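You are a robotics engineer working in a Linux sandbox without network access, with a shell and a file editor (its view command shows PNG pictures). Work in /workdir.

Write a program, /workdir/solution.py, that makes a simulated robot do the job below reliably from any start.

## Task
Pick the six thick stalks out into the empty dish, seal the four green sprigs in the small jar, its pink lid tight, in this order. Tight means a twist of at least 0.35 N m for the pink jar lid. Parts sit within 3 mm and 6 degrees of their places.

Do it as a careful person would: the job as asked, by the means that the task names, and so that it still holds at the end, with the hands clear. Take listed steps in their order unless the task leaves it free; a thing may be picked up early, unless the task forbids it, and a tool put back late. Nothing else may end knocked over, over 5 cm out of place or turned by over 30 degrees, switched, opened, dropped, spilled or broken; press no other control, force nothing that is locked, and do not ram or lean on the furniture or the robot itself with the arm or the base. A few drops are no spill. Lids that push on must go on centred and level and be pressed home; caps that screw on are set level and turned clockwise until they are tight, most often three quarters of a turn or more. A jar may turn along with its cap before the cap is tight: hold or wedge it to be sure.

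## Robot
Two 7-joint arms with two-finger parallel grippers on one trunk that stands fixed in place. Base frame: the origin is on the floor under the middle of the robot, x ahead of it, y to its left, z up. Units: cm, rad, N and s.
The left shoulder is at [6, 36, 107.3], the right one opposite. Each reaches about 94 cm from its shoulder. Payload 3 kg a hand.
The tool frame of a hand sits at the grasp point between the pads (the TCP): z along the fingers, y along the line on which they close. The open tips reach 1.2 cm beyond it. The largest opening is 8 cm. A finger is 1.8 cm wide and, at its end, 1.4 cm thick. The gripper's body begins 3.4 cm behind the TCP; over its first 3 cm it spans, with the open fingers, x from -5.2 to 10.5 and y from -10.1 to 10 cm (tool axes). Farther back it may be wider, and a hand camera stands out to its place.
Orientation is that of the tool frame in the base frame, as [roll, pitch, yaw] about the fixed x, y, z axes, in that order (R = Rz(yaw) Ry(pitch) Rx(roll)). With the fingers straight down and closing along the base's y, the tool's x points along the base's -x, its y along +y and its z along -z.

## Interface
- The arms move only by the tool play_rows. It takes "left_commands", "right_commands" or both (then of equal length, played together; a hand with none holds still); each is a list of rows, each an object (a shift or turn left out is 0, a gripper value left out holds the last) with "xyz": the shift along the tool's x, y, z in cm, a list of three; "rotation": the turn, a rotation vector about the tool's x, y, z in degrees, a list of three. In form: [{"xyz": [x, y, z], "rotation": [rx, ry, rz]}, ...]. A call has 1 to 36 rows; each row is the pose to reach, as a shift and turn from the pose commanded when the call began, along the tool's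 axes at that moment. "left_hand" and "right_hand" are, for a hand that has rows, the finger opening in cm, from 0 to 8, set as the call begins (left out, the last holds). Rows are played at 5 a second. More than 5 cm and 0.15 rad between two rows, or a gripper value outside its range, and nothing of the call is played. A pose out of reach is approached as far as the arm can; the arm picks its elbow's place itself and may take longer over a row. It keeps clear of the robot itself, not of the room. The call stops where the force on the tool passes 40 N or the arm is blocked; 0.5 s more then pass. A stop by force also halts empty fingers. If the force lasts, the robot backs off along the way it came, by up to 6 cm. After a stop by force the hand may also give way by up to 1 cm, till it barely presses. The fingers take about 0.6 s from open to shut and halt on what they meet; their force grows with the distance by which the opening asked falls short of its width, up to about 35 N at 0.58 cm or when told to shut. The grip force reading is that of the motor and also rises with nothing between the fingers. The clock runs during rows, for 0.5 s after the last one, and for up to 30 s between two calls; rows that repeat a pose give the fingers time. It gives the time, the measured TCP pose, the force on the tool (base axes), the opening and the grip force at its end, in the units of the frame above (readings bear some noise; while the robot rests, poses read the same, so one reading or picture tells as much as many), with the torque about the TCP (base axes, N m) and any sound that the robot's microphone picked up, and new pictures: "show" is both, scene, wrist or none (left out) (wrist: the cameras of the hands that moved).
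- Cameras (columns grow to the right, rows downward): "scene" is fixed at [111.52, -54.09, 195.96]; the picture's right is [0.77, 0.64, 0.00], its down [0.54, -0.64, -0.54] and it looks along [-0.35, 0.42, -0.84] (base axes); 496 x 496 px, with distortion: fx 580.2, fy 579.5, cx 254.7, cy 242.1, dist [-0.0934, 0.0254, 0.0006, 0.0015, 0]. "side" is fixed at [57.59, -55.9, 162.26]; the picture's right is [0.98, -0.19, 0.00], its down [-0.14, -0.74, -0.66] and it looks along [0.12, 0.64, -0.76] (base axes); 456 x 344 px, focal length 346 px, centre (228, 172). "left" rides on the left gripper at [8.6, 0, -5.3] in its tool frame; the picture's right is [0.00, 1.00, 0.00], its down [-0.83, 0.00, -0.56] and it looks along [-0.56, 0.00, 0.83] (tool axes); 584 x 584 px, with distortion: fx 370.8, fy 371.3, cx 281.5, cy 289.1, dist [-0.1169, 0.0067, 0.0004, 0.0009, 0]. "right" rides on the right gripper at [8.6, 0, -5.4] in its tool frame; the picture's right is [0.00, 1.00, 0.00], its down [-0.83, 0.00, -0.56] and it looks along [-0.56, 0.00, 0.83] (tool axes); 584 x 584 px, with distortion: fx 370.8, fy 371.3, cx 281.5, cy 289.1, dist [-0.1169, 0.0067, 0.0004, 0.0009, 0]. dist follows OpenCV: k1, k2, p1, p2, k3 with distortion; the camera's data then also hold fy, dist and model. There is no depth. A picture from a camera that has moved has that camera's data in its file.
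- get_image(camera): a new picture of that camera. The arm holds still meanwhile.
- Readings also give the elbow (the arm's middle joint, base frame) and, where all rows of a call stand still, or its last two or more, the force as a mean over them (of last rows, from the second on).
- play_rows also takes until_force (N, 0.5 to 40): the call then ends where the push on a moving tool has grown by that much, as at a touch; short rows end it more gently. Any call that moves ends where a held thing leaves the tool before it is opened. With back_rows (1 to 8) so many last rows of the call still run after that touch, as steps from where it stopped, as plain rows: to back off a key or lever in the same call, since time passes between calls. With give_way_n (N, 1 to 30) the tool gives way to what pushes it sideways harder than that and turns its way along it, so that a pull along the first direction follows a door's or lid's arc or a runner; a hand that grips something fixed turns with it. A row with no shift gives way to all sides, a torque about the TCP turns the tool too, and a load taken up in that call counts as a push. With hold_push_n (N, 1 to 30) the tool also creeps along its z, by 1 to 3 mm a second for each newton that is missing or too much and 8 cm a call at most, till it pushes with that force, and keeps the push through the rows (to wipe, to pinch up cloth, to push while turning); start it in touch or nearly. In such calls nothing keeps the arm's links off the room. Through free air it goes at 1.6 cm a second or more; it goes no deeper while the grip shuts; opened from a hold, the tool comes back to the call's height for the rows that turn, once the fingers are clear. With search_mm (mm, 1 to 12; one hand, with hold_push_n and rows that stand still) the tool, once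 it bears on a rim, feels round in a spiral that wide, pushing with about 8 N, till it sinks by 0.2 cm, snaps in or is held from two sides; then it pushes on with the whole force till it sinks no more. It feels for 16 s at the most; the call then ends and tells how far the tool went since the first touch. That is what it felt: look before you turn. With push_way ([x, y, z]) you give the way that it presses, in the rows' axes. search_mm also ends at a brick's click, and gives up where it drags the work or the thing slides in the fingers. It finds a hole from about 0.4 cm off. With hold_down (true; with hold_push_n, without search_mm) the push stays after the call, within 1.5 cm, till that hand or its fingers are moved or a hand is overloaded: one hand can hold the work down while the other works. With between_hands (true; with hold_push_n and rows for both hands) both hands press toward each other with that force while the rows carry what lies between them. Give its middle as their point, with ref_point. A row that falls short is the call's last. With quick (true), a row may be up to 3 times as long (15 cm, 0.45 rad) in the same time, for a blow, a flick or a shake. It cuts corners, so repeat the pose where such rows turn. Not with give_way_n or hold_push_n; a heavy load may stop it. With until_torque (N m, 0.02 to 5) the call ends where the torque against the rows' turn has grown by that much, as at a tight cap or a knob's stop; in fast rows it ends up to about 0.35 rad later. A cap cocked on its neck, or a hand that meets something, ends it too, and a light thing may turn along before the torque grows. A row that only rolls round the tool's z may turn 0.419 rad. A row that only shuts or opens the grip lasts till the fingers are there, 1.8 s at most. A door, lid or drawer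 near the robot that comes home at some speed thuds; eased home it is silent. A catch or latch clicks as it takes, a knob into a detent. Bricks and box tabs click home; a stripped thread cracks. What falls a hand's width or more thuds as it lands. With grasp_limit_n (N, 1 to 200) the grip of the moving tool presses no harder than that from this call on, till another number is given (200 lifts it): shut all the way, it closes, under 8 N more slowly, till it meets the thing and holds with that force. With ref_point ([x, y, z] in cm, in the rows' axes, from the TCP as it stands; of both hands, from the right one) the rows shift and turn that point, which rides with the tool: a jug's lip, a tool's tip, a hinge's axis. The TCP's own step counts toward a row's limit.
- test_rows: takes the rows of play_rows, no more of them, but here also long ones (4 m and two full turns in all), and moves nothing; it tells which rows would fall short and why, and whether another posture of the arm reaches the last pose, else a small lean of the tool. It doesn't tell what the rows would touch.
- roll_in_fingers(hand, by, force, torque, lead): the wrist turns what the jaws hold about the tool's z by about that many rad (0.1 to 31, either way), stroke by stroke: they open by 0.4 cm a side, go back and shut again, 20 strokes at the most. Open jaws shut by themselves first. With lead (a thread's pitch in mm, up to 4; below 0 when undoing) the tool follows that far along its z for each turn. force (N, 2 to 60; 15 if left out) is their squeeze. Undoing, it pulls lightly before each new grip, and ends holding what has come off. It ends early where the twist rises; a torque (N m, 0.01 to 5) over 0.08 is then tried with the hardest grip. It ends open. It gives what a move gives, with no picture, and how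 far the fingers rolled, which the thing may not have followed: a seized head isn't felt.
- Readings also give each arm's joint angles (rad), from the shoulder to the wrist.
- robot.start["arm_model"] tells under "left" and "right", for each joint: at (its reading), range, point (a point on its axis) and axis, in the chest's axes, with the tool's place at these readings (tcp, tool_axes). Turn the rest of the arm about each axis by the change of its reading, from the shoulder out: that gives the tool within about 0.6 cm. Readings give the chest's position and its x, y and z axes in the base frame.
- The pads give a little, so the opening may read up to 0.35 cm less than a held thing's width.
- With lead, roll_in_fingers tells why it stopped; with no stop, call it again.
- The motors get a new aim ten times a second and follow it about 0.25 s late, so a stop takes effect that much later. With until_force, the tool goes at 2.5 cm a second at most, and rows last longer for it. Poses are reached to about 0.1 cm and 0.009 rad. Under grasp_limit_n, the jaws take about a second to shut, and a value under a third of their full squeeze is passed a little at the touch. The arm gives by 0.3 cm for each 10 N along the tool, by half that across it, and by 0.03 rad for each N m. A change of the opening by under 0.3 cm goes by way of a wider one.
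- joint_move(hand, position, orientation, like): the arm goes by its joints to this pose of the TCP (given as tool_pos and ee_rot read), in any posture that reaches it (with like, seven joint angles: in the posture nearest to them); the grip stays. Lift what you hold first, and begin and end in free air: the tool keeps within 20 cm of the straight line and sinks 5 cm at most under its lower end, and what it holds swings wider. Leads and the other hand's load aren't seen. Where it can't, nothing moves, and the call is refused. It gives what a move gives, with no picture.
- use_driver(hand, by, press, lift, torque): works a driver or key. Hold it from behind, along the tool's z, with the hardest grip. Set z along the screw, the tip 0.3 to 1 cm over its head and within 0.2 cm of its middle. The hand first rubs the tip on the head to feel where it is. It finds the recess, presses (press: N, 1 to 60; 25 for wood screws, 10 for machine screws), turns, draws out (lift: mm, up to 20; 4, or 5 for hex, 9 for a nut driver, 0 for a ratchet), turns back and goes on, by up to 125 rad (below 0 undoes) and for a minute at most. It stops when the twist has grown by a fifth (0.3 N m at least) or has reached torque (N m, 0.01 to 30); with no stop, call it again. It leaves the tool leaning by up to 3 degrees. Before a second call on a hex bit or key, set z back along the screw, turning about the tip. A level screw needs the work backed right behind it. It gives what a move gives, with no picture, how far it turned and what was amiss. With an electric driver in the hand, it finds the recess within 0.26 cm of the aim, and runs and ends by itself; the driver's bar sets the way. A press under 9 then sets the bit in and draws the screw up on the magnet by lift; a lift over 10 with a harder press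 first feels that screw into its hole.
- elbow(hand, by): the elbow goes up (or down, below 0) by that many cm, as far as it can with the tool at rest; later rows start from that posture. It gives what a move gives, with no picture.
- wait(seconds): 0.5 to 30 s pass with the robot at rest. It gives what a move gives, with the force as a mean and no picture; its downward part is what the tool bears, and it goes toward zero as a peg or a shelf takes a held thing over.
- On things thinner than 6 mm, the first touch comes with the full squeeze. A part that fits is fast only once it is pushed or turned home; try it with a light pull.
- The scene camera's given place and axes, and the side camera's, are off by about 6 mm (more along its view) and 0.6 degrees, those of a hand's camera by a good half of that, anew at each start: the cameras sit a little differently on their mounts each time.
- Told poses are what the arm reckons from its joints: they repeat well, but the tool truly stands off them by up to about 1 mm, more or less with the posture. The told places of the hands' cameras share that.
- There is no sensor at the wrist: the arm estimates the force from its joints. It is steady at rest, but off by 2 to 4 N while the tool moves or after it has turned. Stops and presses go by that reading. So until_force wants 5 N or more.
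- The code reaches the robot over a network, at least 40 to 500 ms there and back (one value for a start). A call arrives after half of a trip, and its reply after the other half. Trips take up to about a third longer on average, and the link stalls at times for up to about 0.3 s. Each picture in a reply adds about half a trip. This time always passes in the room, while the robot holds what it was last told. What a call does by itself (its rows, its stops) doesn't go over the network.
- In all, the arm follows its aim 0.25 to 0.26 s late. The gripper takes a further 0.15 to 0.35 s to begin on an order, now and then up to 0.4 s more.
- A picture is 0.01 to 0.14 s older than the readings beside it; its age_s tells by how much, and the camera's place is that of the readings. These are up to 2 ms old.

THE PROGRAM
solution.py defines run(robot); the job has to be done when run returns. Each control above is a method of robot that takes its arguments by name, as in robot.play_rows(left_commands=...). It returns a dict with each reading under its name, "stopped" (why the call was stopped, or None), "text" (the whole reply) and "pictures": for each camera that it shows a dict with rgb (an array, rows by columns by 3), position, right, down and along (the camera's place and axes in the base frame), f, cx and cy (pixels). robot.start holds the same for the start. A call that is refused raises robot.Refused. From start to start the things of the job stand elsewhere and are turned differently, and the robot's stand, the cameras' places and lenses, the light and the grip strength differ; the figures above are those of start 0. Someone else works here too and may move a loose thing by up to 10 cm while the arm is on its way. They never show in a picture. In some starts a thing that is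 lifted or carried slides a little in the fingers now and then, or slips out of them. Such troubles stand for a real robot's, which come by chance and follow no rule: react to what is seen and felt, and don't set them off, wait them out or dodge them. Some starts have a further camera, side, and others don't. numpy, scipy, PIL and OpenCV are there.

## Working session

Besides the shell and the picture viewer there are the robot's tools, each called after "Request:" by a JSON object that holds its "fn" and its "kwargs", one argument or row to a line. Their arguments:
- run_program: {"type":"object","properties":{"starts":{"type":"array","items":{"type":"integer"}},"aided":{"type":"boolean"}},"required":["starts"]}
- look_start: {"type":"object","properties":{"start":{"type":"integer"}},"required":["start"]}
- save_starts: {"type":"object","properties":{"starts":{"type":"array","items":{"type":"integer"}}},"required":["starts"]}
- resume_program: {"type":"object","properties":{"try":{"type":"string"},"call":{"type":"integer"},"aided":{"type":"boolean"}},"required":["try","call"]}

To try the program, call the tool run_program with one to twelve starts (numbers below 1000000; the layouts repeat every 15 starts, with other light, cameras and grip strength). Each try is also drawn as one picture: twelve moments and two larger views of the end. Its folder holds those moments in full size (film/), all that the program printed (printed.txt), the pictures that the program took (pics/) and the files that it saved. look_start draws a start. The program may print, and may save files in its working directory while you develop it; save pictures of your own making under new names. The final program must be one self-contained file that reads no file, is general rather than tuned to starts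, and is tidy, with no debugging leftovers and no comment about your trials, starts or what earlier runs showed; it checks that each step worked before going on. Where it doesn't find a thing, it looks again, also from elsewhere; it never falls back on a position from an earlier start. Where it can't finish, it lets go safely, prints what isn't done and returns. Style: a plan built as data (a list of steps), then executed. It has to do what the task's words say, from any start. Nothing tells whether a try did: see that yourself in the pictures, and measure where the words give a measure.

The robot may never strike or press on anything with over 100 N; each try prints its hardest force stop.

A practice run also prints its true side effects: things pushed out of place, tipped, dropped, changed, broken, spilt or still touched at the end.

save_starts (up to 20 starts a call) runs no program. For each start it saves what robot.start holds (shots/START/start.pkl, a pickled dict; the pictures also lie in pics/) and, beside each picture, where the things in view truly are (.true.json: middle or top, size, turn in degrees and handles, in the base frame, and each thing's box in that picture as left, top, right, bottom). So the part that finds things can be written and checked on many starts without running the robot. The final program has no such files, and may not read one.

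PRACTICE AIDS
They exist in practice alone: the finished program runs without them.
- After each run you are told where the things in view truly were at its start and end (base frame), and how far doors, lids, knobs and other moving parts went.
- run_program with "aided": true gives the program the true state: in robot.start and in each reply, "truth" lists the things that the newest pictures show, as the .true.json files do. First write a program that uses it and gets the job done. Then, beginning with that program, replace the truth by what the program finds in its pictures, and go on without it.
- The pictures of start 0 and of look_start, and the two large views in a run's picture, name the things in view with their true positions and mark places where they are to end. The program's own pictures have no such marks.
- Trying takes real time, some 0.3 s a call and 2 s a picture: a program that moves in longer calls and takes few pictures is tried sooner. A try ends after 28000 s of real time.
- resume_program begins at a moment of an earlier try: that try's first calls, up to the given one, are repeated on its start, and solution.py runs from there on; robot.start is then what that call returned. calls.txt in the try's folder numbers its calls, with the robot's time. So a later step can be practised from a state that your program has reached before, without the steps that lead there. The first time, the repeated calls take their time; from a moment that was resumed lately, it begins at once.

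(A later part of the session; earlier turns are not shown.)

```bash
cd /workdir; cat src/h_job.py
```

```text
# ---------------------------------------------------------------- the job

class Job(Scout):
    """The steps of the job."""

    def __init__(self, robot):
        super().__init__(robot)
        self.slid = {"tray": np.zeros(2), "dish": np.zeros(2)}
        self.jar_home, self.lid_level, self.laid, self.misses = None, None, [], []

    def let_go(self):
        """Put whatever is held back where it was taken, and raise the hands."""
        for arm in self.out:
            if arm.holding:
                place, axes = arm.taken_at
                with suppress(Failed):
                    if norm(arm.place - place) > 0.5:
                        arm.travel(place + 12 * UP, axes, place[2] + 12, step=2.5)
                        arm.feel_down(place, 1.5)
                arm.release(arm.width + 0.8)
            arm.move(at_height(arm.place, max(arm.place[2], self.ceiling)), step=2)

    # ---- making room

    def slide(self, name, shift):
        """Slide the tray or the dish along one of its axes, with the open fingers against the inside of its rim."""
        pan, way = getattr(self.bench, name), shift / norm(shift)
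        rim = pan.centre + way * (abs(pan.axes @ way) @ pan.size[:2] / 2 - PAN_FLANGE)
        start = at_height(rim - 2.15 * way, pan.top + 0.55)
        end = start + at_height(1.15 * way + shift, 0)
        axes, pitch, _ = tilted(bearing(way) / DEG + np.array([0, 180]), range(-24, 25, 6), [0])
        ends = end - 1.2 * (axes[..., 2] + UP)
        cost = abs(pitch) / 10 + Obstacles(self.bench, end, pan).cost(ends, axes, 5)
        pose = min((best_pose([arm], ends, axes, 5, cost + arm.strain(ends + start - end, axes)) for arm in self.arms),
                   key=lambda pose: pose.cost + 0.3 * (pose.arm not in self.out))
        say("slide", name, shift, pose.cost) #DBG
        if pose.cost == np.inf:
            raise Failed(f"the {name} cannot be slid")
        self.go(pose.arm, pose.place + start - end, pose.axes, opening=pose.opening)
        pose.arm.lower(pose.place + start - end)
        pose.arm.follow([(pose.place, pose.axes), (pose.place - at_height(0.6 * way, 0), pose.axes)], step=0.3)
        self.place_pan(name, replace(pan, centre=pan.centre + shift))
        self.slid[name] = self.slid[name] + shift

    def slide_back(self, piece=None):
        """Undo the slides of the dish and the tray, but for those that give this piece room."""
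        for name in ("dish", "tray"):
            pan = getattr(self.bench, name)
            for way in np.vstack([pan.axes, -pan.axes]):
                length = self.slid[name] @ way
                if length < 0.8 or piece and max(pan.outside(piece.centre) + 0.5, -1) < pan.outside(piece.centre - way) < 8:
                    continue
                self.locate_pan(name, self.nearest(pan.centre))
                self.slide(name, -length * way)

    def slides_away(self, name, piece):
        """The shifts, none among them, that take a pan away from a piece beside it without meeting anything."""
        bench, pan, shifts = self.bench, getattr(self.bench, name), [np.zeros(2)]
        if piece.floor == pan.table and pan.outside(piece.centre) < 5:
            way = max(np.vstack([pan.axes, -pan.axes]), key=lambda way: pan.outside(piece.centre - way))
            rim, normals = pan.outline()
            for length in (1.2, 2.2, 3.2):
                ahead = rim[normals @ way > 0.3] + (length + 0.3) * way
                if bench.tops(ahead, pan).max() > pan.table + 2.6 or self.slid[name] @ way + length > 4.5:
                    break
                shifts.append(length * way)
        return shifts

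    def drag(self, piece, shift):
        """Press on a piece with the shut fingertips and draw it along the floor."""
        pose = plan_drag(self.bench, piece, shift, self.arms)
        self.go(pose.arm, pose.place, pose.axes, opening=0)
        level = pose.arm.feel_down(pose.place, 0.8) or 0.0
        say("drag", shift, pose.cost, level) #DBG
        start = pose.place + UP * (min(level, 0.3) - 0.13)
        end = start + at_height(shift, 0)
        pose.arm.follow([(start, pose.axes), (end, pose.axes), (end + UP, pose.axes)], step=0.25)
        piece.centre = piece.centre + shift

    def make_room(self, piece, cost, handicap):
        """Slide a pan, set the jar aside or drag the piece if that gives a better grasp. Returns whether it did."""
        def bother(remedy):
            tray, dish, jar, drag = remedy
            return 1.5 * jar + 0.6 * drag.any() + sum(0.5 * s.any() + 0.1 * norm(s) for s in (tray, dish, drag))

        bench, best = self.bench, None
        drags = [length * heading(bench.tray.yaw + k * np.pi / 4) for length in (2.5, 5) for k in range(8)]
        outward = piece.centre - bench.tray.centre
        drags = [np.zeros(2)] + [drag for drag in drags if norm(outward + drag) < norm(outward) + 1.2]
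        for remedy in sorted(itertools.product(self.slides_away("tray", piece), self.slides_away("dish", piece),
                                               {False, norm(piece.centre - bench.jar) < 14}, drags), key=bother)[1:140]:
            tray, dish, jar, drag = remedy
            total = bother(remedy)
            changed = replace(bench, tray=replace(bench.tray, centre=bench.tray.centre + tray),
                              dish=replace(bench.dish, centre=bench.dish.centre + dish), jar=None if jar else bench.jar)
            if total < cost and drag.any():
                total += 0.5 * plan_drag(changed, piece, drag, self.arms).cost
            if total < cost:
                total += plan_grasp(changed, replace(piece, centre=piece.centre + drag), self.arms, handicap).cost
            if total < cost:
                cost, best = total, remedy
        if best is None:
            return False
        tray, dish, jar, drag = best
        say("remedy", *best, cost) #DBG
        if jar:
            self.set_jar_aside(piece.centre)
        for name, shift in (("tray", tray), ("dish", dish)):
            if shift.any():
                self.slide(name, shift)
        if not (jar or tray.any() or dish.any()):
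            self.drag(piece, drag)
        return True

    def spot_for_jar(self, merit):
        """The free place beside the tray that has the most merit, a function of its room and its position."""
        bench, arm = self.bench, self.nearest(self.bench.jar)
        grid = Grid(bench.tray.centre, (20, 54), 0.3, bench.tray.yaw)
        room = ndimage.distance_transform_edt(bench.tops(grid.xy, bench.jar) == 0) * grid.cell
        beyond = (grid.xy - grid.centre) @ grid.axes[0]
        free = (room > 4.0) & (beyond > -7) & (arm.slack(at_height(grid.xy, bench.table + 6), FINGERS_DOWN) > 1.5)
        if not free.any():
            raise Failed("there is no free place for the jar")
        return grid.xy[free][merit(room[free], grid.xy[free]).argmax()]

    def set_jar_aside(self, avoid):
        """Carry the open jar, upright, to a roomy place well away from avoid."""
        bench, arm = self.bench, self.nearest(self.bench.jar)
        height = bench.table + JAR_HEIGHT - 2.4
        self.locate_jar(arm)
        spot = self.spot_for_jar(lambda room, xy: np.minimum(room, 9) + np.minimum(norm(xy - avoid), 14)
                                 - 0.25 * norm(xy - bench.jar))
        if self.jar_home is None:
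            self.jar_home = bench.jar
        say("move jar", bench.jar, spot) #DBG
        self.take_round(plan_upright(bench, at_height(bench.jar, height), 8, [arm], bench.jar), JAR_RADIUS, 20)
        self.stand_jar(arm, spot, height)

    def take_round(self, pose, radius, force):
        """Grip the jar or the lid from above."""
        if pose.cost == np.inf:
            raise Failed("there is no room for the hand")
        self.go(pose.arm, pose.place, pose.axes, opening=pose.opening)
        pose.arm.lower(pose.place)
        if abs(pose.arm.grip(force) - 2 * radius) > 0.5:
            raise Failed("the fingers did not close on the jar or its lid")

    def stand_jar(self, arm, spot, height):
        """Stand the held jar on the table, carrying it just high enough; height is that of the tool once it stands."""
        bench = self.bench
        pose = plan_upright(bench, at_height(spot, height), 8, [arm], bench.jar)
        way = np.linspace(arm.place[:2], spot, 40)[:, None] + 4 * heading(np.arange(12) * np.pi / 6)
        above = height + max(bench.tops(way, bench.jar).max() - bench.table, 1) + 1.2
        arm.travel(at_height(spot, above), pose.axes, above, step=2.5)
        level = arm.feel_down(at_height(spot, height), 1.0)
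        say("stand", level) #DBG
        if level is None:
            arm.feel_down(at_height(spot, height - 1), 0.5)
        arm.release(8)
        arm.move(at_height(arm.place, self.ceiling), step=2)
        bench.jar = spot

    # ---- stalks and sprigs

    def missed(self, piece):
        return sum(piece.distance(xy) < 0.6 for xy in self.misses)

    def pick(self, piece, goal):
        """Take a piece, by choice with the arm that reaches the goal. Returns the grasp."""
        def handicap(arm):
            return 0.8 * ramp(norm(goal - arm.shoulder[:2]), 78, 92)

        for bearable in (2.2 - 1.2 * self.missed(piece), 3.0, 4.0, np.inf):
            piece, views = self.inspect(piece)
            self.bench.pieces = [other for other in self.bench.pieces if not piece.matches(other)]
            grasp = plan_grasp(self.bench, piece, self.arms, handicap)
            say("  plan", grasp.dbg) #DBG
            if grasp.cost <= bearable or not self.make_room(piece, grasp.cost + max(2.2 - bearable, 0), handicap):
                break
        if grasp.cost == np.inf:
            raise Failed(f"there is no room for the hand at a {piece.kind}")
        arm = grasp.arm
        self.go(arm, grasp.place, grasp.axes, opening=grasp.opening)
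        arm.lower(grasp.place + UP * (4 + piece.width))
        shift = self.sight_piece(piece, views + [arm.picture()] * 6).centre - piece.centre
        if piece.kind == "stalk":
            shift -= heading(piece.yaw) * (shift @ heading(piece.yaw))
        level = arm.feel_down(grasp.place + at_height(np.clip(shift, -0.25, 0.25), 0), piece.width + 0.6)
        say("  touch", level) #DBG
        arm.move(at_height(arm.place, grasp.place[2] + (level or 0) + 0.07))
        width = arm.grip(10)
        say("  width", width) #DBG
        if not (0.4 < width < 0.75 or 6 < width < 7.6 if piece.kind == "stalk" else 1.5 < width < 3.4):
            raise Failed(f"the fingers did not close on a {piece.kind} alone")
        arm.move(arm.place + UP * 5, step=1)
        return grasp

    def lay(self, grasp, pan, crowding):
        """Put the held piece down in a pan. Returns the points along it, or None if the arm does not reach."""
        pose = plan_laying(self.bench, pan, grasp, crowding)
        say("  lay", pose.place, np.round(pose.axes[2, :2] / DEG), pose.cost) #DBG
        if pose.cost == np.inf:
            return None
        self.go(pose.arm, pose.place, pose.axes)
        pose.arm.lower(pose.place)
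        pose.arm.release(pose.opening)
        pose.arm.move(pose.place + 4 * UP, step=1)
        return pose.place + grasp.load @ pose.axes.T

    def put_down(self, piece, grasp):
        """Put the held piece down on a bare part of the tray that both arms reach."""
        bench, arm = self.bench, grasp.arm
        views = self.locate_pan("tray", arm, self.look_round(arm, at_height(bench.tray.centre, bench.table), 27, 2))
        grid = Grid(bench.tray.centre, 17, 0.2)
        leaves = blur(fuse((view.sample(points, view.tint("tan") + view.tint("green"))[0], weight)
                           for view, points, weight in sightings(views, bench.pans, grid, 0.4))[0], 5)

        def crowding(load):
            slack = np.min([each.slack(load[:, 3], FINGERS_DOWN) for each in self.arms], 0)
            return (4 * leaves[grid.cells(load)].mean(1) + 0.3 * np.maximum(2 - slack, 0)
                    + ramp(bench.tray.outside(load[:, 3]), -7, -5))

        load = self.lay(grasp, bench.tray, crowding)
        if load is None:
            raise Failed("the tray is out of reach")
        bench.pieces.append(replace(piece, centre=load[3, :2], yaw=bearing(load[6] - load[0]), score=1.0,
                                    floor=bench.table + PAN_FLOOR, put_down=piece.put_down + 1))

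    def into_dish(self, grasp):
        """Lay a held stalk across the dish, apart from the others. Returns whether the arm reaches that far."""
        def crowding(load):
            askew = np.sin(bearing(load[:, 6] - load[:, 0]) - self.bench.dish.yaw)
            slot = wrap((load[:, 3, :2] - self.bench.dish.centre) @ self.bench.dish.axes[1], 2.2)
            return (0.8 * abs(askew) + 0.2 * abs(slot)
                    + sum(3 * ramp(stalk.distance(load).min(1), 1.8, 0.6) for stalk in self.laid))

        self.locate_pan("dish", grasp.arm)
        return self.lay(grasp, self.bench.dish, crowding) is not None

    def into_jar(self, grasp):
        """Let a held sprig go in the jar's mouth. Returns whether the arm reaches that far."""
        bench, arm = self.bench, grasp.arm
        axes, pitch, _ = tilted(range(0, 360, 15), range(-24, 25, 6), [0])
        lowest = (gripper_points(arm.width + 1) @ axes[:, 2].T).min(0)
        places = at_height(bench.jar - (axes @ grasp.load[3])[:, :2], bench.table + JAR_HEIGHT + 0.35 - lowest)
        swing = abs(arm.twist(places, yaw_and_lean(axes)[0]) - arm.twist(arm.place, arm.yaw))
        pose = best_pose([arm], places, axes, arm.width + 1, abs(pitch) / 10 + 0.1 * swing)
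        if pose.cost > 4:
            return False
        offset = pose.place - at_height(bench.jar, 0)
        self.locate_jar(arm)
        self.go(arm, at_height(bench.jar, 0) + offset, pose.axes)
        arm.lower(at_height(bench.jar, 0) + offset)
        arm.release(pose.opening)
        return True

    def count_in_dish(self, brought, closely):
        """How many of the stalks that were brought to the dish lie in it."""
        self.laid = self.stalks_in_dish(self.locate_pan("dish", self.out[0]))
        if closely or len(self.laid) != brought:
            middle = at_height(self.bench.dish.centre, self.bench.table)
            self.laid = self.stalks_in_dish(self.look_round(self.nearest(middle), middle, 23))
        return min(len(self.laid), brought)

    def beside_jar(self, closely):
        """How many of the sprigs that were brought to the jar have missed it."""
        moved = self.locate_jar(self.nearest(self.bench.jar)) > 0.7
        return max(self.search("sprig", self.bench.jar), 0) if closely or moved else 0

    def bring(self, piece, vessel):
        """Take one piece toward its vessel. Returns whether it may have got there."""
        grasp = None
        try:
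            self.slide_back(piece)
            self.bench.pieces.remove(piece)
            grasp = self.pick(piece, vessel)
            among_leaves = piece.floor > self.bench.table and grasp.arm.width < 4 and piece.put_down < 2
            deliver = self.into_dish if piece.kind == "stalk" else self.into_jar
            if not (among_leaves and self.carries_leaves(grasp.arm)) and deliver(grasp):
                return True
            self.put_down(piece, grasp)
            return False
        except Failed as why:
            say("SETBACK", why) #DBG
            dropped = grasp is not None and not grasp.arm.holding
            spot = grasp.arm.place[:2] if dropped else piece.centre
            self.misses.append(piece.centre)
            self.let_go()
            found = self.search(piece.kind, spot)
            return dropped and found < 1 and norm(spot - vessel) < (18 if piece.kind == "stalk" else 7)

    def gather(self, kind, count):
        """Bring so many stalks into the dish, or so many sprigs into the jar."""
        def promise(piece):
            return piece.score * 0.6 ** self.missed(piece)

        bench, unchecked, known_misses = self.bench, False, len(self.misses)
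        brought = done = surveys = 0
        for _ in range(4 * count + 8):
            with suppress(Failed):
                if unchecked:
                    last = done + 1 == count
                    done = self.count_in_dish(brought, last) if kind == "stalk" else done + 1 - self.beside_jar(last)
                    unchecked = False
                if done >= count:
                    return
                piece = max((piece for piece in bench.pieces if piece.kind == kind), key=promise, default=None)
                if piece and (promise(piece) > 0.17 or len(self.misses) <= known_misses + surveys):
                    say("PIECE", done, describe(piece)) #DBG
                    unchecked = self.bring(piece, bench.dish.centre if kind == "stalk" else bench.jar)
                    brought += unchecked
                elif surveys < 4:
                    known_misses, surveys = len(self.misses), surveys + 1
                    self.survey()
        raise Failed(f"only {done} of the {count} {kind}s are in place")

    # ---- the lid

    def feel_lid(self, arm):
        """Feel with the shut fingers how high over the table the lid on the jar sits."""
        place = at_height(self.bench.jar, self.bench.table + LID_SEATED + LID_HEIGHT + 1.2)
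        self.go(arm, place, attitude(arm.yaw_for(place, arm.twist(place, arm.yaw))))
        arm.grip(5)
        level = arm.feel_down(place, 1.8)
        arm.move(at_height(place, self.ceiling), step=2)
        say("lid height", level) #DBG
        if level is None:
            raise Failed("the lid is not on the jar")
        return LID_SEATED + level

    def take_lid(self, arm):
        bench = self.bench
        if bench.lid is None:
            self.survey()
        if bench.lid is None:
            raise Failed("the lid is not in sight")
        self.locate_jar(arm, 3)
        near, bench.lid = bench.lid, None
        bench.lid = self.locate_lid(arm, near, LID_HEIGHT)
        place = at_height(bench.lid, floor_at(bench.pans, bench.lid) + LID_GRIP)
        if plan_upright(bench, place, 7, [arm], bench.lid).cost > 1.5 and norm(bench.lid - bench.jar) < 14:
            self.set_jar_aside(bench.lid)
            self.locate_jar(arm, 3)
        self.take_round(plan_upright(bench, place, 7, [arm], bench.lid), LID_RADIUS, 200)

    def lower_lid(self, arm):
        """Lower the held lid onto the jar's neck, feeling round if it lands on the rim, and let it settle."""
        bench = self.bench
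        place = at_height(bench.jar, bench.table + LID_RESTING + LID_GRIP)
        self.go(arm, place, attitude(arm.yaw_for(place, arm.twist(place, arm.yaw))), step=2.5)
        found, score = find_mouth([arm.picture()], Grid(place, 5, 0.04), bench.table + JAR_HEIGHT, JAR_MOUTH)
        say("jar under lid", found - bench.jar, score) #DBG
        if norm(found - bench.jar) > 0.5:
            self.locate_jar(arm, 3)
            place[:2] = bench.jar
            self.go(arm, place, attitude(arm.yaw_for(place, 0)))
        for offset in [np.zeros(2), *(0.2 * heading(np.arange(5) * 4 * np.pi / 5))]:
            level = arm.feel_down(place + at_height(offset, 0), 1.5)
            say("lid on", level) #DBG
            if level is None:
                break
            if level < 0.45:
                arm.release(7.4)
                return
            arm.move(at_height(arm.place, place[2] + 1.6), step=0.5)
        raise Failed("the lid did not go onto the neck")

    def set_lid(self):
        """Set the lid level on the jar's neck, unless it lies there already."""
        bench, arm = self.bench, self.nearest(self.bench.jar)
        top = LID_RESTING + LID_HEIGHT
        views = self.look_round(arm, at_height(bench.jar, bench.table + top), 16, 2)
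        if find_lid(views, bench.pans, Grid(bench.jar, 4.5, 0.15), top) is None:
            self.take_lid(arm)
            self.lower_lid(arm)
        self.lid_level, origin = self.feel_lid(arm), arm.taken_at
        if self.lid_level > LID_RESTING + 0.4:
            self.grip_lid(arm, 0)
            arm.taken_at = origin
            raise Failed("the lid does not sit level on the neck")
        bench.lid = None

    def grip_lid(self, arm, twist):
        """Find the jar by its lid, and grip the lid with the wrist wound up by twist."""
        bench = self.bench
        bench.jar = self.locate_lid(arm, bench.jar, self.lid_level + LID_HEIGHT)
        place = at_height(bench.jar, bench.table + self.lid_level + LID_GRIP)
        self.take_round(Grasp(arm, place, attitude(arm.yaw_for(place, twist)), 7.6, 0), LID_RADIUS, 200)

    def screw(self, arm, angle, **options):
        arm.follow([(arm.place - UP * LID_LEAD * part / (2 * np.pi), turn(-UP * part) @ arm.axes)
                    for part in np.linspace(0, angle, int(angle) + 2)[1:]], **options)

    def run_lid_down(self):
        """Turn the lid down its thread, pressing lightly so that the jar stands still."""
        arm = self.nearest(self.bench.jar)
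        self.grip_lid(arm, np.pi)
        place, axes = arm.place, arm.axes
        self.screw(arm, 270 * DEG, hold_push_n=6)
        arm.release(7.4)
        arm.travel(place - UP * 0.75 * LID_LEAD, turn(-UP * np.pi / 2) @ axes, 0)
        arm.grip(200)
        self.screw(arm, 110 * DEG, hold_push_n=6)
        arm.release(7.4)
        level = self.feel_lid(arm)
        if level > max(self.lid_level - 0.2, LID_SEATED + 0.15):
            raise Failed("the lid did not run down its thread")
        self.lid_level = level

    def meeting(self, helper):
        """The helper's pose, level and as near to the jar's place as it reaches, for holding the lifted jar."""
        between = np.mean([arm.shoulder[:2] for arm in self.arms], 0) + (56, 0)
        for xy in np.linspace(self.bench.jar, between, 30):
            way = heading(helper.azimuth(xy) - helper.outward * 55 * DEG)
            place, axes = at_height(xy, self.bench.table + 17), attitude(bearing(way), way * np.pi / 2)
            if helper.slack(place, axes) > 9:
                break
        return place, axes

    def tighten(self, twist):
        """Lift the jar by its lid, hold it with the other hand, turn the lid up to twist (N m) and stand it down."""
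        bench, arm = self.bench, self.nearest(self.bench.jar)
        helper, = (other for other in self.arms if other is not arm)
        self.grip_lid(arm, 100 * DEG)
        height, felt = arm.place[2], 0.0
        place, axes = self.meeting(helper)
        top, waiting = place + 5 * UP, place - 14 * axes[:, 2]
        behind = place - 26 * axes[:, 2] + 4 * UP, attitude(bearing(axes[:, 2]))
        self.use(arm, helper)
        helper.travel(*behind, self.ceiling, opening=8)
        try:
            helper.move(waiting, axes)
            arm.travel(top, attitude(arm.yaw_for(top, 100 * DEG)), height + 6, step=2.5)
            helper.move(place, axes, step=2)
            say("helper", helper.measured()[0] - place, helper.read("joint angles")) #DBG
            if abs(helper.grip(200) - 2 * JAR_RADIUS) > 0.5:
                raise Failed("the jar did not come along with its lid")
            rest, turned = helper.read("moment")[2], 0.0
            while felt < twist and turned < 220 * DEG:
                angle = (6 if felt < 0.15 else 3) * DEG
                self.screw(arm, angle)
                felt, turned = abs(arm.reply[f"{helper.side}_moment"][2] - rest), turned + angle
                say("twist", turned / DEG, felt, arm.reply[f"{helper.side}_ft_force"], arm.read("moment")) #DBG
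        finally:
            helper.release(8)
            helper.move(waiting, axes, step=2)
        home = bench.jar if self.jar_home is None else self.jar_home
        arm.move(at_height(top, height + 6), step=2.5)
        self.stand_jar(arm, self.spot_for_jar(lambda room, xy: -norm(xy - home)), height)
        helper.move(*behind)
        if felt < twist:
            raise Failed("the lid did not come tight")

    def check_jar(self):
        """See that the closed jar stands, and feel that its lid is down on its seat."""
        arm = self.nearest(self.bench.jar)
        self.bench.jar = self.locate_lid(arm, self.bench.jar, LID_SEATED + LID_HEIGHT)
        if abs(self.feel_lid(arm) - LID_SEATED) > 0.3:
            raise Failed("the lid is not on its seat")


# The steps: (what is done, by which method, with which arguments, in how many attempts at the most).
PLAN = [
    ("find the tray", Job.find_tray, {}, 2),
    ("find the things on the bench", Job.survey, {}, 3),
    ("pick the six stalks into the dish", Job.gather, {"kind": "stalk", "count": 6}, 1),
    ("put the four sprigs into the jar", Job.gather, {"kind": "sprig", "count": 4}, 1),
    ("slide the tray and the dish back", Job.slide_back, {}, 3),
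    ("set the lid on the jar", Job.set_lid, {}, 4),
    ("run the lid down its thread", Job.run_lid_down, {}, 3),
    ("tighten the lid", Job.tighten, {"twist": 0.6}, 3),
    ("check the closed jar", Job.check_jar, {}, 2),
    ("take the hands away", Job.use, {}, 2),
]


def run(robot):
    job = Job(robot)
    for number, (name, step, arguments, attempts) in enumerate(PLAN):
        for _ in range(attempts):
            try:
                step(job, **arguments)
                break
            except Failed as why:
                print(f"Could not {name}: {why}.")
                with suppress(Failed):
                    job.let_go()
        else:
            print(f"Not done: {'; '.join(name for name, *_ in PLAN[number:])}.")
            return
    print("Done.")
```

```bash
cd /workdir; cat src/g_look.py; cat dbg.py; cat build.sh
```

```text
# ---------------------------------------------------------------- looking the bench over

# First views from high up: (reach from the shoulder, degrees outward), in rounds.
OVERVIEW = [[(42, 20), (48, 2), (55, -12), (61, -23)], [(50, 55), (55, 35), (61, 18)], [(40, -35), (50, -35), (61, -5)]]
# Views of the bench: (beyond the tray's middle, to its left, distance, turn of the hand, slant), angles in degrees.
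SURVEY = ([(-8, left, 30, 0, 12) for left in (-30, -10, 10, 30)] + [(22, left, 32, 0, 28) for left in (30, 16, 2, -14)]
          + [(0, left, 20, 80, 15) for left in (-7, 7)] + [(13, left, 33, 165, -6) for left in (30, 10, -10, -30)]
          + [(0, left, 20, 165, 8) for left in (-7, 7)])
WIDER_SURVEY = [(beyond, left, 32, spin, 8) for left in (-44, 48) for beyond, spin in ((-6, 0), (8, 150))]


class Scout:
    """The robot's arms, and what their cameras have seen of the bench."""

    def __init__(self, robot):
        self.robot = robot
        self.arms = [Arm(robot, side) for side in ("left", "right")]
        self.out = list(self.arms)
        self.bench, self.surveys = None, 0

    @property
    def ceiling(self):
        return self.bench.table + TRAVEL_HEIGHT if self.bench else 0.0

    def nearest(self, xy):
        return min(self.arms, key=lambda arm: norm(xy[:2] - arm.shoulder[:2]))

    def use(self, *arms):
        """Park whichever arm is not wanted over the bench."""
        for arm in self.out:
            if arm not in arms:
                azimuth = arm.azimuth(self.bench.tray.centre) + arm.outward * 58 * DEG
                place = at_height(arm.shoulder[:2] + 61 * heading(azimuth), self.bench.table + 38)
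                arm.untangle(self.ceiling + 12)
                arm.travel(place, attitude(azimuth), place[2])
        self.out = list(arms)

    def go(self, arm, place, axes, **options):
        """Bring an arm over a place, no lower than the height at which it clears everything."""
        self.use(arm)
        arm.untangle(self.ceiling + 12)
        arm.travel(at_height(place, max(place[2], self.ceiling)), axes, self.ceiling, **options)

    def look(self, arm, target, distance, yaw, oblique, **options):
        self.go(arm, *arm.viewpoint(target, distance, yaw, oblique * DEG), **options)
        return arm.picture()

    def look_round(self, arm, target, distance, count=3):
        twists = np.linspace(-1, 1, count) * (count - 1) / count * np.pi
        return [self.look(arm, target, distance, arm.yaw_for(target, twist), 14)
                for twist in (twists if arm.twist(arm.place, arm.yaw) < 0 else -twists)]

    def find_tray(self):
        """Look the bench over from high up, which also gives the table's height."""
        views = []
        for stations in OVERVIEW:
            for arm in self.arms:
                for reach, azimuth in stations + [(35, 20)]:
                    way = heading(arm.outward * azimuth * DEG)
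                    place = arm.shoulder + at_height(reach * way, 13)
                    arm.travel(place, attitude(bearing(way), -10 * DEG * way), place[2], opening=8)
                    views += [arm.picture()] if reach > 35 else []
            for table in itertools.islice(surfaces(calibrate(views)), 4):
                tray = find_pan(views, TRAY_SIZE, table, Grid((55, 0), (55, 95), 0.3))
                say("first table", table, tray and (tray.centre, tray.score)) #DBG
                if tray:
                    self.bench = Bench(tray.facing(bearing(tray.centre)))
                    return
        raise Failed("the tray is not in sight")

    def survey(self):
        """Look at the whole bench from near and find everything anew. Each repeat looks wider and from elsewhere."""
        bench, again = self.bench, self.surveys
        self.surveys += 1
        middle = bench.tray.centre + min(again, 3) * heading(2.4 * again)
        views = []
        for arm in sorted(self.arms, key=lambda arm: arm not in self.out):
            for beyond, left, distance, spin, oblique in SURVEY + WIDER_SURVEY * (again > 0):
                xy = middle + np.dot((beyond, left), bench.tray.axes)
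                if self.nearest(xy) is arm:
                    yaw = arm.azimuth(xy) - arm.outward * spin * DEG + 0.4 * np.sin(2.4 * again)
                    views.append(self.look(arm, at_height(xy, bench.table), distance, yaw, oblique, opening=8))
        if bench.dish is None:
            self.tune_cameras(views)
        coarse, medium, fine = (Grid(bench.tray.centre + 2 * bench.tray.axes[0], (21 + 2 * min(again, 3), 54), cell,
                                     bench.tray.yaw) for cell in (0.3, 0.12, 0.08))
        tray = find_pan(views, TRAY_SIZE, bench.table, coarse)
        dish = tray and find_pan(views, DISH_SIZE, bench.table, coarse, tray)
        jar, score = find_mouth(views, medium, bench.table + JAR_HEIGHT, JAR_MOUTH)
        say("survey", again, "table", bench.table, "tray", tray and (tray.centre, tray.score), "dish", dish and (dish.centre, dish.score), "jar", jar, score) #DBG
        if not dish or score < 0.25:
            raise Failed("the tray, the dish or the jar is not in sight")
        bench.tray, bench.dish, bench.jar = tray.facing(bench.tray.yaw), dish, jar
        bench.lid = find_lid(views, bench.pans, medium, LID_HEIGHT)
        bench.pieces = self.loose("stalk", views, fine) + self.loose("sprig", views, medium)
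        say(" ".join(describe(p) for p in bench.pieces)) #DBG
        bench.clutter = self.map_clutter(views)

    def tune_cameras(self, views):
        """Refine the cameras' mounts and the table's height, and take the bare table as grey."""
        tray = self.bench.tray
        tray.table = next(surfaces(calibrate(views)), tray.table)
        around = Grid(tray.centre, (16, 30), 0.5, tray.yaw).xy
        around = at_height(around[tray.outside(around) > 3], tray.table)[None]
        for camera in {view.camera for view in views}:
            samples = [view.sample(around, view.chroma()) for view in views if view.camera is camera]
            camera.cast = camera.cast + np.median(np.concatenate([chroma[ok] for chroma, ok in samples]), 0)

    def map_clutter(self, views):
        """The tops of the things that are no part of the job. The open glass jar shows by its mouth alone."""
        bench, tray = self.bench, self.bench.tray
        grid = Grid(tray.centre + 10 * tray.axes[0], (26, 56), 0.4, tray.yaw)
        known = [(grid.xy - tray.centre) @ tray.axes[0] < -TRAY_SIZE[0] / 2]
        known += [pan.outside(grid.xy) < 1.5 for pan in bench.pans]
        known += [norm(grid.xy - centre) < 4 for centre in (bench.jar, bench.lid) if centre is not None]
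        known += [piece.distance(grid.xy) < piece.width / 2 + 1 for piece in bench.pieces if piece.score > 0.5]
        tops = find_clutter(views, bench.table, grid, ~np.any(known, 0))
        behind = Grid(tray.centre + 25 * tray.axes[0], (12, 40), 0.12, tray.yaw)
        glass, score = find_mouth(views, behind, bench.table + BIG_JAR_HEIGHT, BIG_JAR_MOUTH)
        say("big jar", glass, score) #DBG
        if score > 0.27:
            tops[norm(grid.xy - glass) < BIG_JAR_RADIUS + 0.6] = bench.table + BIG_JAR_HEIGHT + 0.5
        return grid, tops

    def loose(self, kind, views, grid):
        """The pieces of a kind on the grid that are not yet in their vessel."""
        bench = self.bench
        if kind == "sprig":
            return find_sprigs(views, bench.pans, grid, bench.jar)
        return [stalk for stalk in find_stalks(views, bench.pans, grid) if bench.dish.outside(stalk.centre) > -2]

    def search(self, kind, xy):
        """Find the pieces of a kind around a place anew. Returns how many more of them lie there than were known."""
        def near(piece):
            return piece.kind == kind and norm(piece.centre - xy[:2]) < 12.5

        bench = self.bench
        views = self.look_round(self.nearest(xy), at_height(xy, bench.table), 26)
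        found = list(filter(near, self.loose(kind, views, Grid(xy, 16, 0.08))))
        gain = sum(piece.score > 0.4 for piece in found) - sum(piece.score > 0.4 for piece in filter(near, bench.pieces))
        bench.pieces = [piece for piece in bench.pieces if not near(piece)] + found
        say("search", xy, gain, " ".join(describe(p) for p in found)) #DBG
        return gain

    def place_pan(self, name, pan):
        """Note a pan's new place; what lies in it has gone along."""
        was = getattr(self.bench, name)
        for piece in self.bench.pieces:
            if was.outside(piece.centre) < -2:
                piece.centre = piece.centre + pan.centre - was.centre
        setattr(self.bench, name, pan.facing(was.yaw))

    def locate_pan(self, name, arm, views=None):
        """Find the tray or the dish again. Returns the views that show it."""
        bench, pan = self.bench, getattr(self.bench, name)
        target = at_height(pan.centre, pan.top)
        views = views or [self.look(arm, target, pan.size[1] + 3, arm.yaw, 12)]
        found, score = fit_pan(views, pan, 0.15)
        say("  ", name, found.centre, found.yaw / DEG, score) #DBG
        if score < 0.58:
            views = self.look_round(arm, target, 36)
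            found = find_pan(views, pan.size, pan.table, Grid(target, 34, 0.3), bench.tray if name == "dish" else None)
            say("  refound", found and (found.centre, found.yaw / DEG, found.score)) #DBG
        if not found:
            raise Failed(f"the {name} is not in sight")
        self.place_pan(name, found)
        return views

    def locate_jar(self, arm, count=1):
        """Find the open jar again, from so many sides. Returns how far it is from where it was."""
        bench, was, top = self.bench, self.bench.jar, self.bench.table + JAR_HEIGHT
        mouth = at_height(was, top)
        for _ in range(3):
            views = self.look_round(arm, mouth, 15, count) if count > 1 else [self.look(arm, mouth, 15, arm.yaw, 20)]
            found, score = find_mouth(views, Grid(mouth, 5, 0.04), top, JAR_MOUTH)
            say("jar", found, score, error("sample jar", found)) #DBG
            if score > 0.09 and norm(found - mouth[:2]) < 0.7:
                bench.jar = found
                return norm(found - was)
            views = self.look_round(arm, at_height(was, top), 28, 4)
            mouth = at_height(find_mouth(views, Grid(was, 16, 0.1), top, JAR_MOUTH)[0], top)
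        raise Failed("the jar is not in sight")

    def locate_lid(self, arm, xy, height):
        """Find the lid near a place, its top this high over the table."""
        bench = self.bench
        for distance in (20, 32, 20, 20):
            views = self.look_round(arm, at_height(xy, bench.table + height), distance, 2 if distance == 20 else 3)
            found = find_lid(views, bench.pans, Grid(xy, 16, 0.15), height)
            if found is not None and norm(found - xy) < 1.5 and distance == 20:
                say(error("pink jar lid", found)) #DBG
                return found
            xy = xy if found is None else found
        raise Failed("the lid is not in sight")

    def sight_piece(self, piece, views):
        """The piece as these views show it, near where it is thought to lie."""
        found = [other for other in self.loose(piece.kind, views, Grid(piece.centre, 7, 0.06, piece.yaw))
                 if piece.matches(other)]
        note_sighting(piece, views) #DBG
        if not found:
            raise Failed(f"no {piece.kind} lies there")
        say("  sight", describe(found[0])) #DBG
        return found[0]

    def inspect(self, piece):
        """Look at a piece from close by, and at the vessels that stand near it."""
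        bench, arm = self.bench, self.nearest(piece.centre)
        if norm(piece.centre - bench.jar) < 18:
            self.locate_jar(arm)
        views = self.look_round(arm, at_height(piece.centre, piece.floor), 19, 2 if piece.score > 0.7 else 3)
        for name in ("tray", "dish"):
            if abs(getattr(bench, name).outside(piece.centre)) < 6:
                self.locate_pan(name, arm, views)
        return self.sight_piece(piece, views), views

    def stalks_in_dish(self, views):
        dish = self.bench.dish
        stalks = find_stalks(views, self.bench.pans, Grid(dish.centre, np.divide(dish.size[:2], 2), 0.08, dish.yaw))
        say("  in dish", np.array([stalk.score for stalk in stalks])) #DBG
        return [stalk for stalk in stalks if stalk.score > 0.42 and dish.outside(stalk.centre) < -2]

    def carries_leaves(self, arm):
        """Whether tan shows beside the held piece both here and against the bare table beyond the tray."""
        tray = self.bench.tray
        views = [arm.picture(), self.look(arm, at_height(tray.centre + 6 * tray.axes[0], tray.top), 18, tray.yaw, 32)]
        grid = Grid((1, 0), (2.5, 1.5), 0.04)
        tan = np.min([view.sample(view.tool_pose[0] + at_height(grid.xy, 0.8) @ view.tool_pose[1].T,
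                                  view.tint("tan"))[0] for view in views], 0)
        leaves = ndimage.binary_opening((tan > 0.3) & (abs(grid.xy[..., 1]) > 0.4), iterations=3)
        say("  leaves", leaves.sum() * grid.cell ** 2) #DBG
        return leaves.sum() * grid.cell ** 2 > 0.22

import pickle, time, sys, traceback
np.set_printoptions(precision=2, suppress=True, linewidth=200)
LOG = dict(pics=[], sight=[]); TRUTH = {}; CLOCK = [0]; VIEWS = {}; SEEN = set()
def say(*a): print("%4d" % CLOCK[0], *[("%.2f" % x if isinstance(x, (float, np.floating)) else x) for x in a])
def key_of(t): return t["name"]
def note_truth(r):
    for t in r.get("truth") or []:
        ts = TRUTH.setdefault(t["name"], [])
        ts[:] = [o for o in ts if t["name"] in ("thick stalk", "green sprig") and norm(np.subtract(o["centre"], t["centre"])) > 1.5] + [t]
def note_reply(arm):
    r = arm.reply; CLOCK[0] = r["clock"]
    st = r["stopped"]
    LOG.setdefault("q", []).append((CLOCK[0], arm.side, arm.place, arm.read("joint angles"), float(arm.slack(arm.place, arm.axes)), arm.read("ft_force"), arm.width, sys._getframe(2).f_code.co_name, sys._getframe(3).f_code.co_name))
    if st and "as much as was asked" not in st: say("STOP", arm.side, st, arm.place, arm.width)
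    for l in r["text"].split("\n"):
        if any(w in l for w in ("reach", "sound", "heard", "thud", "crack")): say("TEXT", arm.side, l[:200], sys._getframe(3).f_code.co_name, sys._getframe(4).f_code.co_name)
def note_picture(arm, r):
    note_truth(r); f = sys._getframe(2); tags = []
    while f and f.f_code.co_name != "run": tags.append(f.f_code.co_name); f = f.f_back
    p = r["pictures"][arm.side]; VIEWS[tuple(p["position"])] = len(LOG["pics"])
    LOG["pics"].append(dict(tags=tags, cam=arm.side, pic={k: v for k, v in p.items() if k != "rgb"}, pose=arm.measured(), width=arm.width, truth=r.get("truth"), known=pickle.loads(pickle.dumps(TRUTH)), clock=CLOCK[0], surveys=JOB[0].surveys,
        pans=JOB[0].bench and [(p.centre, p.yaw, p.size, p.table) for p in JOB[0].bench.pans], jar=JOB[0].bench and JOB[0].bench.jar))
def note_sighting(piece, views):
    LOG["sight"].append(dict(piece=(piece.kind, piece.centre, piece.yaw, piece.floor, piece.score, piece.length), views=[VIEWS[tuple(v.told_place)] for v in views]))
def error(name, xy):
    return xy is not None and name in TRUTH and "err %s" % (xy - TRUTH[name][-1]["centre"][:2])
def describe(p):
    s = "%s%.2f@%.1f,%.1f" % (p.kind[:2], p.score, *p.centre)
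    ts = TRUTH.get("thick stalk" if p.kind == "stalk" else "green sprig")
    if ts:
        t = min(ts, key=lambda t: norm(p.centre - t["centre"][:2])); y = t["yaw"] * DEG; d = p.centre - t["centre"][:2]
        s += "(%.1f,%.2f,%d)" % (d @ heading(y), d @ heading(y + np.pi / 2), wrap(p.yaw - y, np.pi) / DEG) if norm(d) < 3.5 else "(none)"
    return s
JOB = []
_init = Job.__init__
def _new(self, robot): _init(self, robot); JOB.append(self)
Job.__init__ = _new
_run = run
def run(robot):
    import io, contextlib
    note_truth(robot.start); t0 = time.time(); out = io.StringIO()
    with contextlib.redirect_stdout(out):
        try: _run(robot)
        except Exception: traceback.print_exc(file=out)
    LOG["cams"] = {a.side: (a.camera.mount, a.camera.cast) for a in JOB[0].arms}
    pickle.dump(LOG, open("meta.pkl", "wb")); text = out.getvalue(); open("log.txt", "w").write(text)
    lines = text.strip().split("\n")
    print("\n".join([l[:110] for l in lines[:-1] if "SETBACK" in l or "Could not" in l][:8] + lines[-1:]), "| real %ds cpu %ds pics %d" % (time.time() - t0, time.process_time(), len(LOG["pics"])))
#!/bin/sh
# ./build.sh        -> debug build;  ./build.sh final -> clean build
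cd /workdir
if [ "$1" = final ]; then cat src/*.py | grep -v '#DBG$' > solution.py; else cat src/*.py dbg.py > solution.py; fi
python -m py_compile solution.py && wc -l solution.py
```

```bash
cd /workdir; for s in 62 65 67 68 70 74; do echo "=== $s"; grep -n -E "TEXT|SETBACK|UNTANGLE" runs/018_start$s/log.txt | cut -c1-330 | head -24; done
```

```text
=== 62
26: 167 SETBACK something is in the way
29: 190 TEXT left left hand out of reach, approached as far as the arm can: row 23 (row 23: joint 2, 4 at its end (1 is at the shoulder); short by 0.3 cm and 0.07 rad) go look
36: 210 UNTANGLE [-1.319, -1.276, 1.751, 3.005, 1.768, 1.145, -2.03] [-0.087, 0.393, -0.251, 1.679, 0.105, 1.082, -1.201] None True
88: 484 SETBACK no stalk lies there
109: 594 UNTANGLE [-1.845, 0.812, 1.826, 2.831, -1.267, 0.949, -1.386] [-0.501, 0.494, 0.747, 1.663, -0.365, 1.131, -2.065] None False
144: 752 SETBACK the fingers did not close on a sprig alone
=== 65
48: 313 TEXT left left hand out of reach, approached as far as the arm can: row 5 (row 5: the arm is stretched; short by 1.2 cm and 0.0 rad) use go
49: 313 SETBACK the arm fell short
77: 489 TEXT right right hand out of reach, approached as far as the arm can: row 5 (row 5: the arm is stretched; short by 3.1 cm and 0.0 rad) use go
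78: 489 SETBACK the arm fell short
84: 517 TEXT right right hand out of reach, approached as far as the arm can: row 5 (row 5: the arm is stretched; short by 3.1 cm and 0.0 rad) use go
85: 517 SETBACK the arm fell short
91: 545 TEXT right right hand out of reach, approached as far as the arm can: row 5 (row 5: the arm is stretched; short by 3.1 cm and 0.0 rad) use go
92: 545 SETBACK the arm fell short
=== 67
17: 197 SETBACK no stalk lies there
33: 279 TEXT left left hand out of reach, approached as far as the arm can: row 9 (row 9: the arm is stretched; short by 1.6 cm and 0.0 rad) use go
34: 279 SETBACK the arm fell short
35: 280 TEXT left left hand out of reach, approached as far as the arm can: row 1 (row 1: the arm is stretched; short by 1.2 cm and 0.0 rad) use go
81: 570 TEXT left left hand out of reach, approached as far as the arm can: row 5 (row 5: the arm is stretched; short by 2.4 cm and 0.0 rad) use go
82: 570 SETBACK the arm fell short
83: 572 TEXT left left hand out of reach, approached as far as the arm can: row 1 (row 1: the arm is stretched; short by 1.3 cm and 0.0 rad) use go
=== 68
22: 156 TEXT right heard: thud lower lay
23: 156 SETBACK the load slipped out of the fingers
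99: 612 TEXT left heard: thud into_jar bring
=== 70
24: 214 TEXT right right hand out of reach, approached as far as the arm can: row 5 (row 5: the arm is stretched; short by 0.8 cm and 0.0 rad) use go
25: 214 SETBACK the arm fell short
=== 74
14: 160 SETBACK no stalk lies there
17: 174 TEXT left left hand out of reach, approached as far as the arm can: row 3 (row 3: the arm is stretched; short by 1.9 cm and 0.0 rad) use go
18: 174 SETBACK the arm fell short
19: 176 TEXT left left hand out of reach, approached as far as the arm can: row 1 (row 1: the arm is stretched; short by 2.7 cm and 0.0 rad) use go
67: 418 SETBACK the fingers did not close on a stalk alone
96: 660 SETBACK the fingers did not close on a stalk alone
99: 677 TEXT right right hand out of reach, approached as far as the arm can: row 5 (row 5: the arm is stretched; short by 3.0 cm and 0.0 rad) use go
100: 677 SETBACK the arm fell short
101: 679 TEXT right right hand out of reach, approached as far as the arm can: row 1 (row 1: the arm is stretched; short by 2.8 cm and 0.0 rad) use go
113: 736 SETBACK the fingers did not close on a stalk alone
116: 754 TEXT right right hand out of reach, approached as far as the arm can: row 5 (row 5: the arm is stretched; short by 2.0 cm and 0.0 rad) use go
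117: 754 SETBACK the arm fell short
118: 755 TEXT right right hand out of reach, approached as far as the arm can: row 1 (row 1: the arm is stretched; short by 1.5 cm and 0.0 rad) use go
155:1001 TEXT left left hand out of reach, approached as far as the arm can: row 4 (row 4: the arm is stretched; short by 1.2 cm and 0.0 rad) use go
158:1005 TEXT left left hand out of reach, approached as far as the arm can: row 4 (row 4: the arm is stretched; short by 1.2 cm and 0.0 rad) use go
161:1008 TEXT left left hand out of reach, approached as far as the arm can: row 4 (row 4: the arm is stretched; short by 1.2 cm and 0.0 rad) use go
164:1013 TEXT left left hand out of reach, approached as far as the arm can: row 4 (row 4: the arm is stretched; short by 1.2 cm and 0.0 rad) use go
167:1017 TEXT left left hand out of reach, approached as far as the arm can: row 4 (row 4: the arm is stretched; short by 1.2 cm and 0.0 rad) use go
170:1020 TEXT left left hand out of reach, approached as far as the arm can: row 4 (row 4: the arm is stretched; short by 1.2 cm and 0.0 rad) use go
173:1024 TEXT left left hand out of reach, approached as far as the arm can: row 4 (row 4: the arm is stretched; short by 1.2 cm and 0.0 rad) use go
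176:1028 TEXT left left hand out of reach, approached as far as the arm can: row 4 (row 4: the arm is stretched; short by 1.2 cm and 0.0 rad) use go
179:1032 TEXT left left hand out of reach, approached as far as the arm can: row 4 (row 4: the arm is stretched; short by 1.2 cm and 0.0 rad) use go
182:1036 TEXT left left hand out of reach, approached as far as the arm can: row 4 (row 4: the arm is stretched; short by 1.2 cm and 0.0 rad) use go
185:1040 TEXT left left hand out of reach, approached as far as the arm can: row 4 (row 4: the arm is stretched; short by 1.2 cm and 0.0 rad) use go
```

```bash
cd /workdir; for s in 62 68 65 67 70; do echo "=== $s"; sed -n '/jar under lid/,$p' runs/018_start$s/log.txt | cut -c1-150 | awk '/twist/{n++; if(n%3!=0) next} {print}' | head -40; done
```

```text
=== 62
 893 jar under lid [-0.04 -0.04] 0.16
 900 lid on -0.04
 916 lid height 0.36
 925 lid [23.76 66.7 ] 0.90
 925 err [0.06 0.  ]
 972 lid height 0.27
Could not run the lid down its thread: the lid did not run down its thread.
 981 lid [23.83 66.7 ] 0.83
 981 err [ 0.03 -0.  ]
1029 lid height 0.09
1037 lid [23.95 66.76] 0.91
1037 err [0.05 0.06]
1059 helper [ 0.06 -0.01  0.07] [0.33, 1.147, 0.848, 1.401, 1.218, 0.841, -2.354]
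1064 twist 18.00 0.05 [-0.4, -0.8, -2.0] [-0.11, 0.04, 0.0]
1067 twist 36.00 0.01 [0.3, -0.2, -1.5] [-0.24, 0.29, -0.16]
1069 twist 54.00 0.11 [0.8, -0.3, -2.2] [-0.18, 0.44, -0.05]
1071 twist 72.00 0.07 [-1.3, 0.6, -1.4] [-0.37, 0.43, -0.28]
1074 twist 90.00 0.06 [-0.6, -0.7, -2.6] [-0.12, 0.74, -0.21]
1076 twist 108.00 0.02 [-1.6, -0.4, -1.4] [-0.13, 0.82, -0.19]
1079 twist 123.00 0.38 [-2.3, 0.1, -0.4] [-0.23, 0.42, -0.05]
1081 twist 132.00 0.45 [-2.5, -1.1, -1.3] [-0.32, 0.6, 0.03]
1097 stand -0.18
1117 lid [36.67 65.93] 0.90
1117 err [0.07 0.03]
1133 lid height -0.03
Done.
=== 68
 784 jar under lid [-0.04  0.  ] 0.23
 790 lid on -0.04
 807 lid height 0.35
 816 lid [62.87 44.13] 0.86
 816 err [0.07 0.03]
 869 lid height -0.00
 877 lid [63.11 44.02] 0.87
 877 err [0.01 0.02]
 899 helper [-0.05  0.03 -0.04] [-0.031, 1.201, 0.93, 1.407, 1.129, 0.794, -2.33]
 903 twist 12.00 0.23 [-3.1, 2.3, -0.4] [-0.09, -0.05, 0.34]
 906 twist 21.00 0.42 [-4.9, 2.7, 0.5] [0.08, -0.38, 0.69]
 908 twist 30.00 0.79 [-3.6, 3.7, 1.1] [0.05, -0.19, 0.98]
 922 stand 0.00
 943 lid [63.13 44.25] 0.85
 943 err [0.03 0.05]
 959 lid height -0.04
Done.
=== 65
1127 jar under lid [ 0.   -0.04] 0.19
1134 lid on -0.02
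1152 lid height 0.30
1162 lid [81.68 37.75] 0.88
1162 err [-0.02  0.05]
1210 lid height 0.27
Could not run the lid down its thread: the lid did not run down its thread.
1219 lid [81.86 37.95] 0.90
1219 err [-0.04  0.15]
1267 lid height 0.26
Could not run the lid down its thread: the lid did not run down its thread.
1276 lid [81.89 37.96] 0.89
1276 err [-0.01  0.16]
1325 lid height 0.20
Could not run the lid down its thread: the lid did not run down its thread.
Not done: run the lid down its thread; tighten the lid; check the closed jar; take the hands away.
=== 67
1173 jar under lid [ 0.04 -0.12] 0.10
1180 lid on -0.03
1197 lid height 0.41
1205 lid None 0
1216 lid None 0
1224 lid [78.29 35.87] 0.76
1224 err [-0.01 -0.03]
Could not run the lid down its thread: the load slipped out of the fingers.
1276 lid [78.36 35.86] 0.73
1276 err [-0.04  0.06]
1324 lid height 0.33
Could not run the lid down its thread: the lid did not run down its thread.
1333 lid [78.71 35.76] 0.79
1333 err [ 0.01 -0.04]
1380 lid height 0.33
Could not run the lid down its thread: the lid did not run down its thread.
Not done: run the lid down its thread; tighten the lid; check the closed jar; take the hands away.
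=== 70
1078 jar under lid [0.   0.04] 0.23
1086 lid on -0.13
1105 lid height 0.31
1114 lid [74.96 46.95] 0.87
1114 err [-0.04  0.15]
1171 lid height 0.21
Could not run the lid down its thread: the lid did not run down its thread.
1181 lid [74.16 47.  ] 0.87
1181 err [-0.04  0.1 ]
1233 lid height 0.20
Could not run the lid down its thread: the lid did not run down its thread.
1243 lid [74.16 46.9 ] 0.88
1243 err [-0.04  0.1 ]
1294 lid height 0.20
Could not run the lid down its thread: the lid did not run down its thread.
Not done: run the lid down its thread; tighten the lid; check the closed jar; take the hands away.
```

```bash
cd /workdir; grep -n STOP runs/018_start*/log.txt | cut -c1-250; sed -n 20,40p runs/018_start62/log.txt | cut -c1-200; ls runs/018_start65; grep -n -i "40" runs/018_start65/calls.txt | grep -i -E "force|stop" | head
```

```text
runs/018_start65/log.txt:29: 235 STOP left stopped in row 17 (left hand): the force on the tool passed its limit at 40 N (the readings are from after the stop); the commanded pose is now the measured one [79.42 28.42 77.21] 1.10
runs/018_start68/log.txt:21: 156 STOP right stopped in row 22 (right hand): the held thing left the tool; the commanded pose is now the measured one [ 60.98 -26.66  81.09] 0.00
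 143   in dish [1.]
 143 PIECE 1 st0.96@41.1,71.3(0.0,-0.12,0)
 147 jar [39.79 63.82] 0.33 err [-0.01  0.02]
 156   sight st0.99@41.0,71.3(0.0,-0.06,0)
 156   plan l sh2.4/0.0 sk0 lean[-12.  -0.] w1.6 c0.7
 165   sight st1.00@41.2,71.1(-0.2,0.00,0)
 167 SETBACK something is in the way
 180 search [41.06 71.31] 1 st0.99@41.0,71.2(-0.0,-0.01,-1)
 180 PIECE 1 st0.95@33.4,44.0(-0.1,-0.05,-3)
 190 TEXT left left hand out of reach, approached as far as the arm can: row 23 (row 23: joint 2, 4 at its end (1 is at the shoulder); short by 0.3 cm and 0.07 rad) go look
 190    tray [51.63 46.17] 45.59 0.82
 190   sight st0.95@33.4,44.0(-0.1,-0.05,-3)
 190   plan l sh0.8/0.0 sk0 lean[0. 7.] w1.1 c2.1
 198   sight st0.93@33.4,43.9(-0.2,0.01,0)
 204   touch -0.02
 207   width 0.53
 210 UNTANGLE [-1.319, -1.276, 1.751, 3.005, 1.768, 1.145, -2.03] [-0.087, 0.393, -0.251, 1.679, 0.105, 1.082, -1.201] None True
 218    dish [72.44 21.77] -41.65 0.83
 218   lay [73.32 23.96 78.4 ] [0. 0.] 0.18
 231    dish [72.47 21.75] -41.59 0.84
 231   in dish [1.   0.94]
calls.txt
film
film.png
log.txt
meta.pkl
pics
printed.txt
solution.py
```

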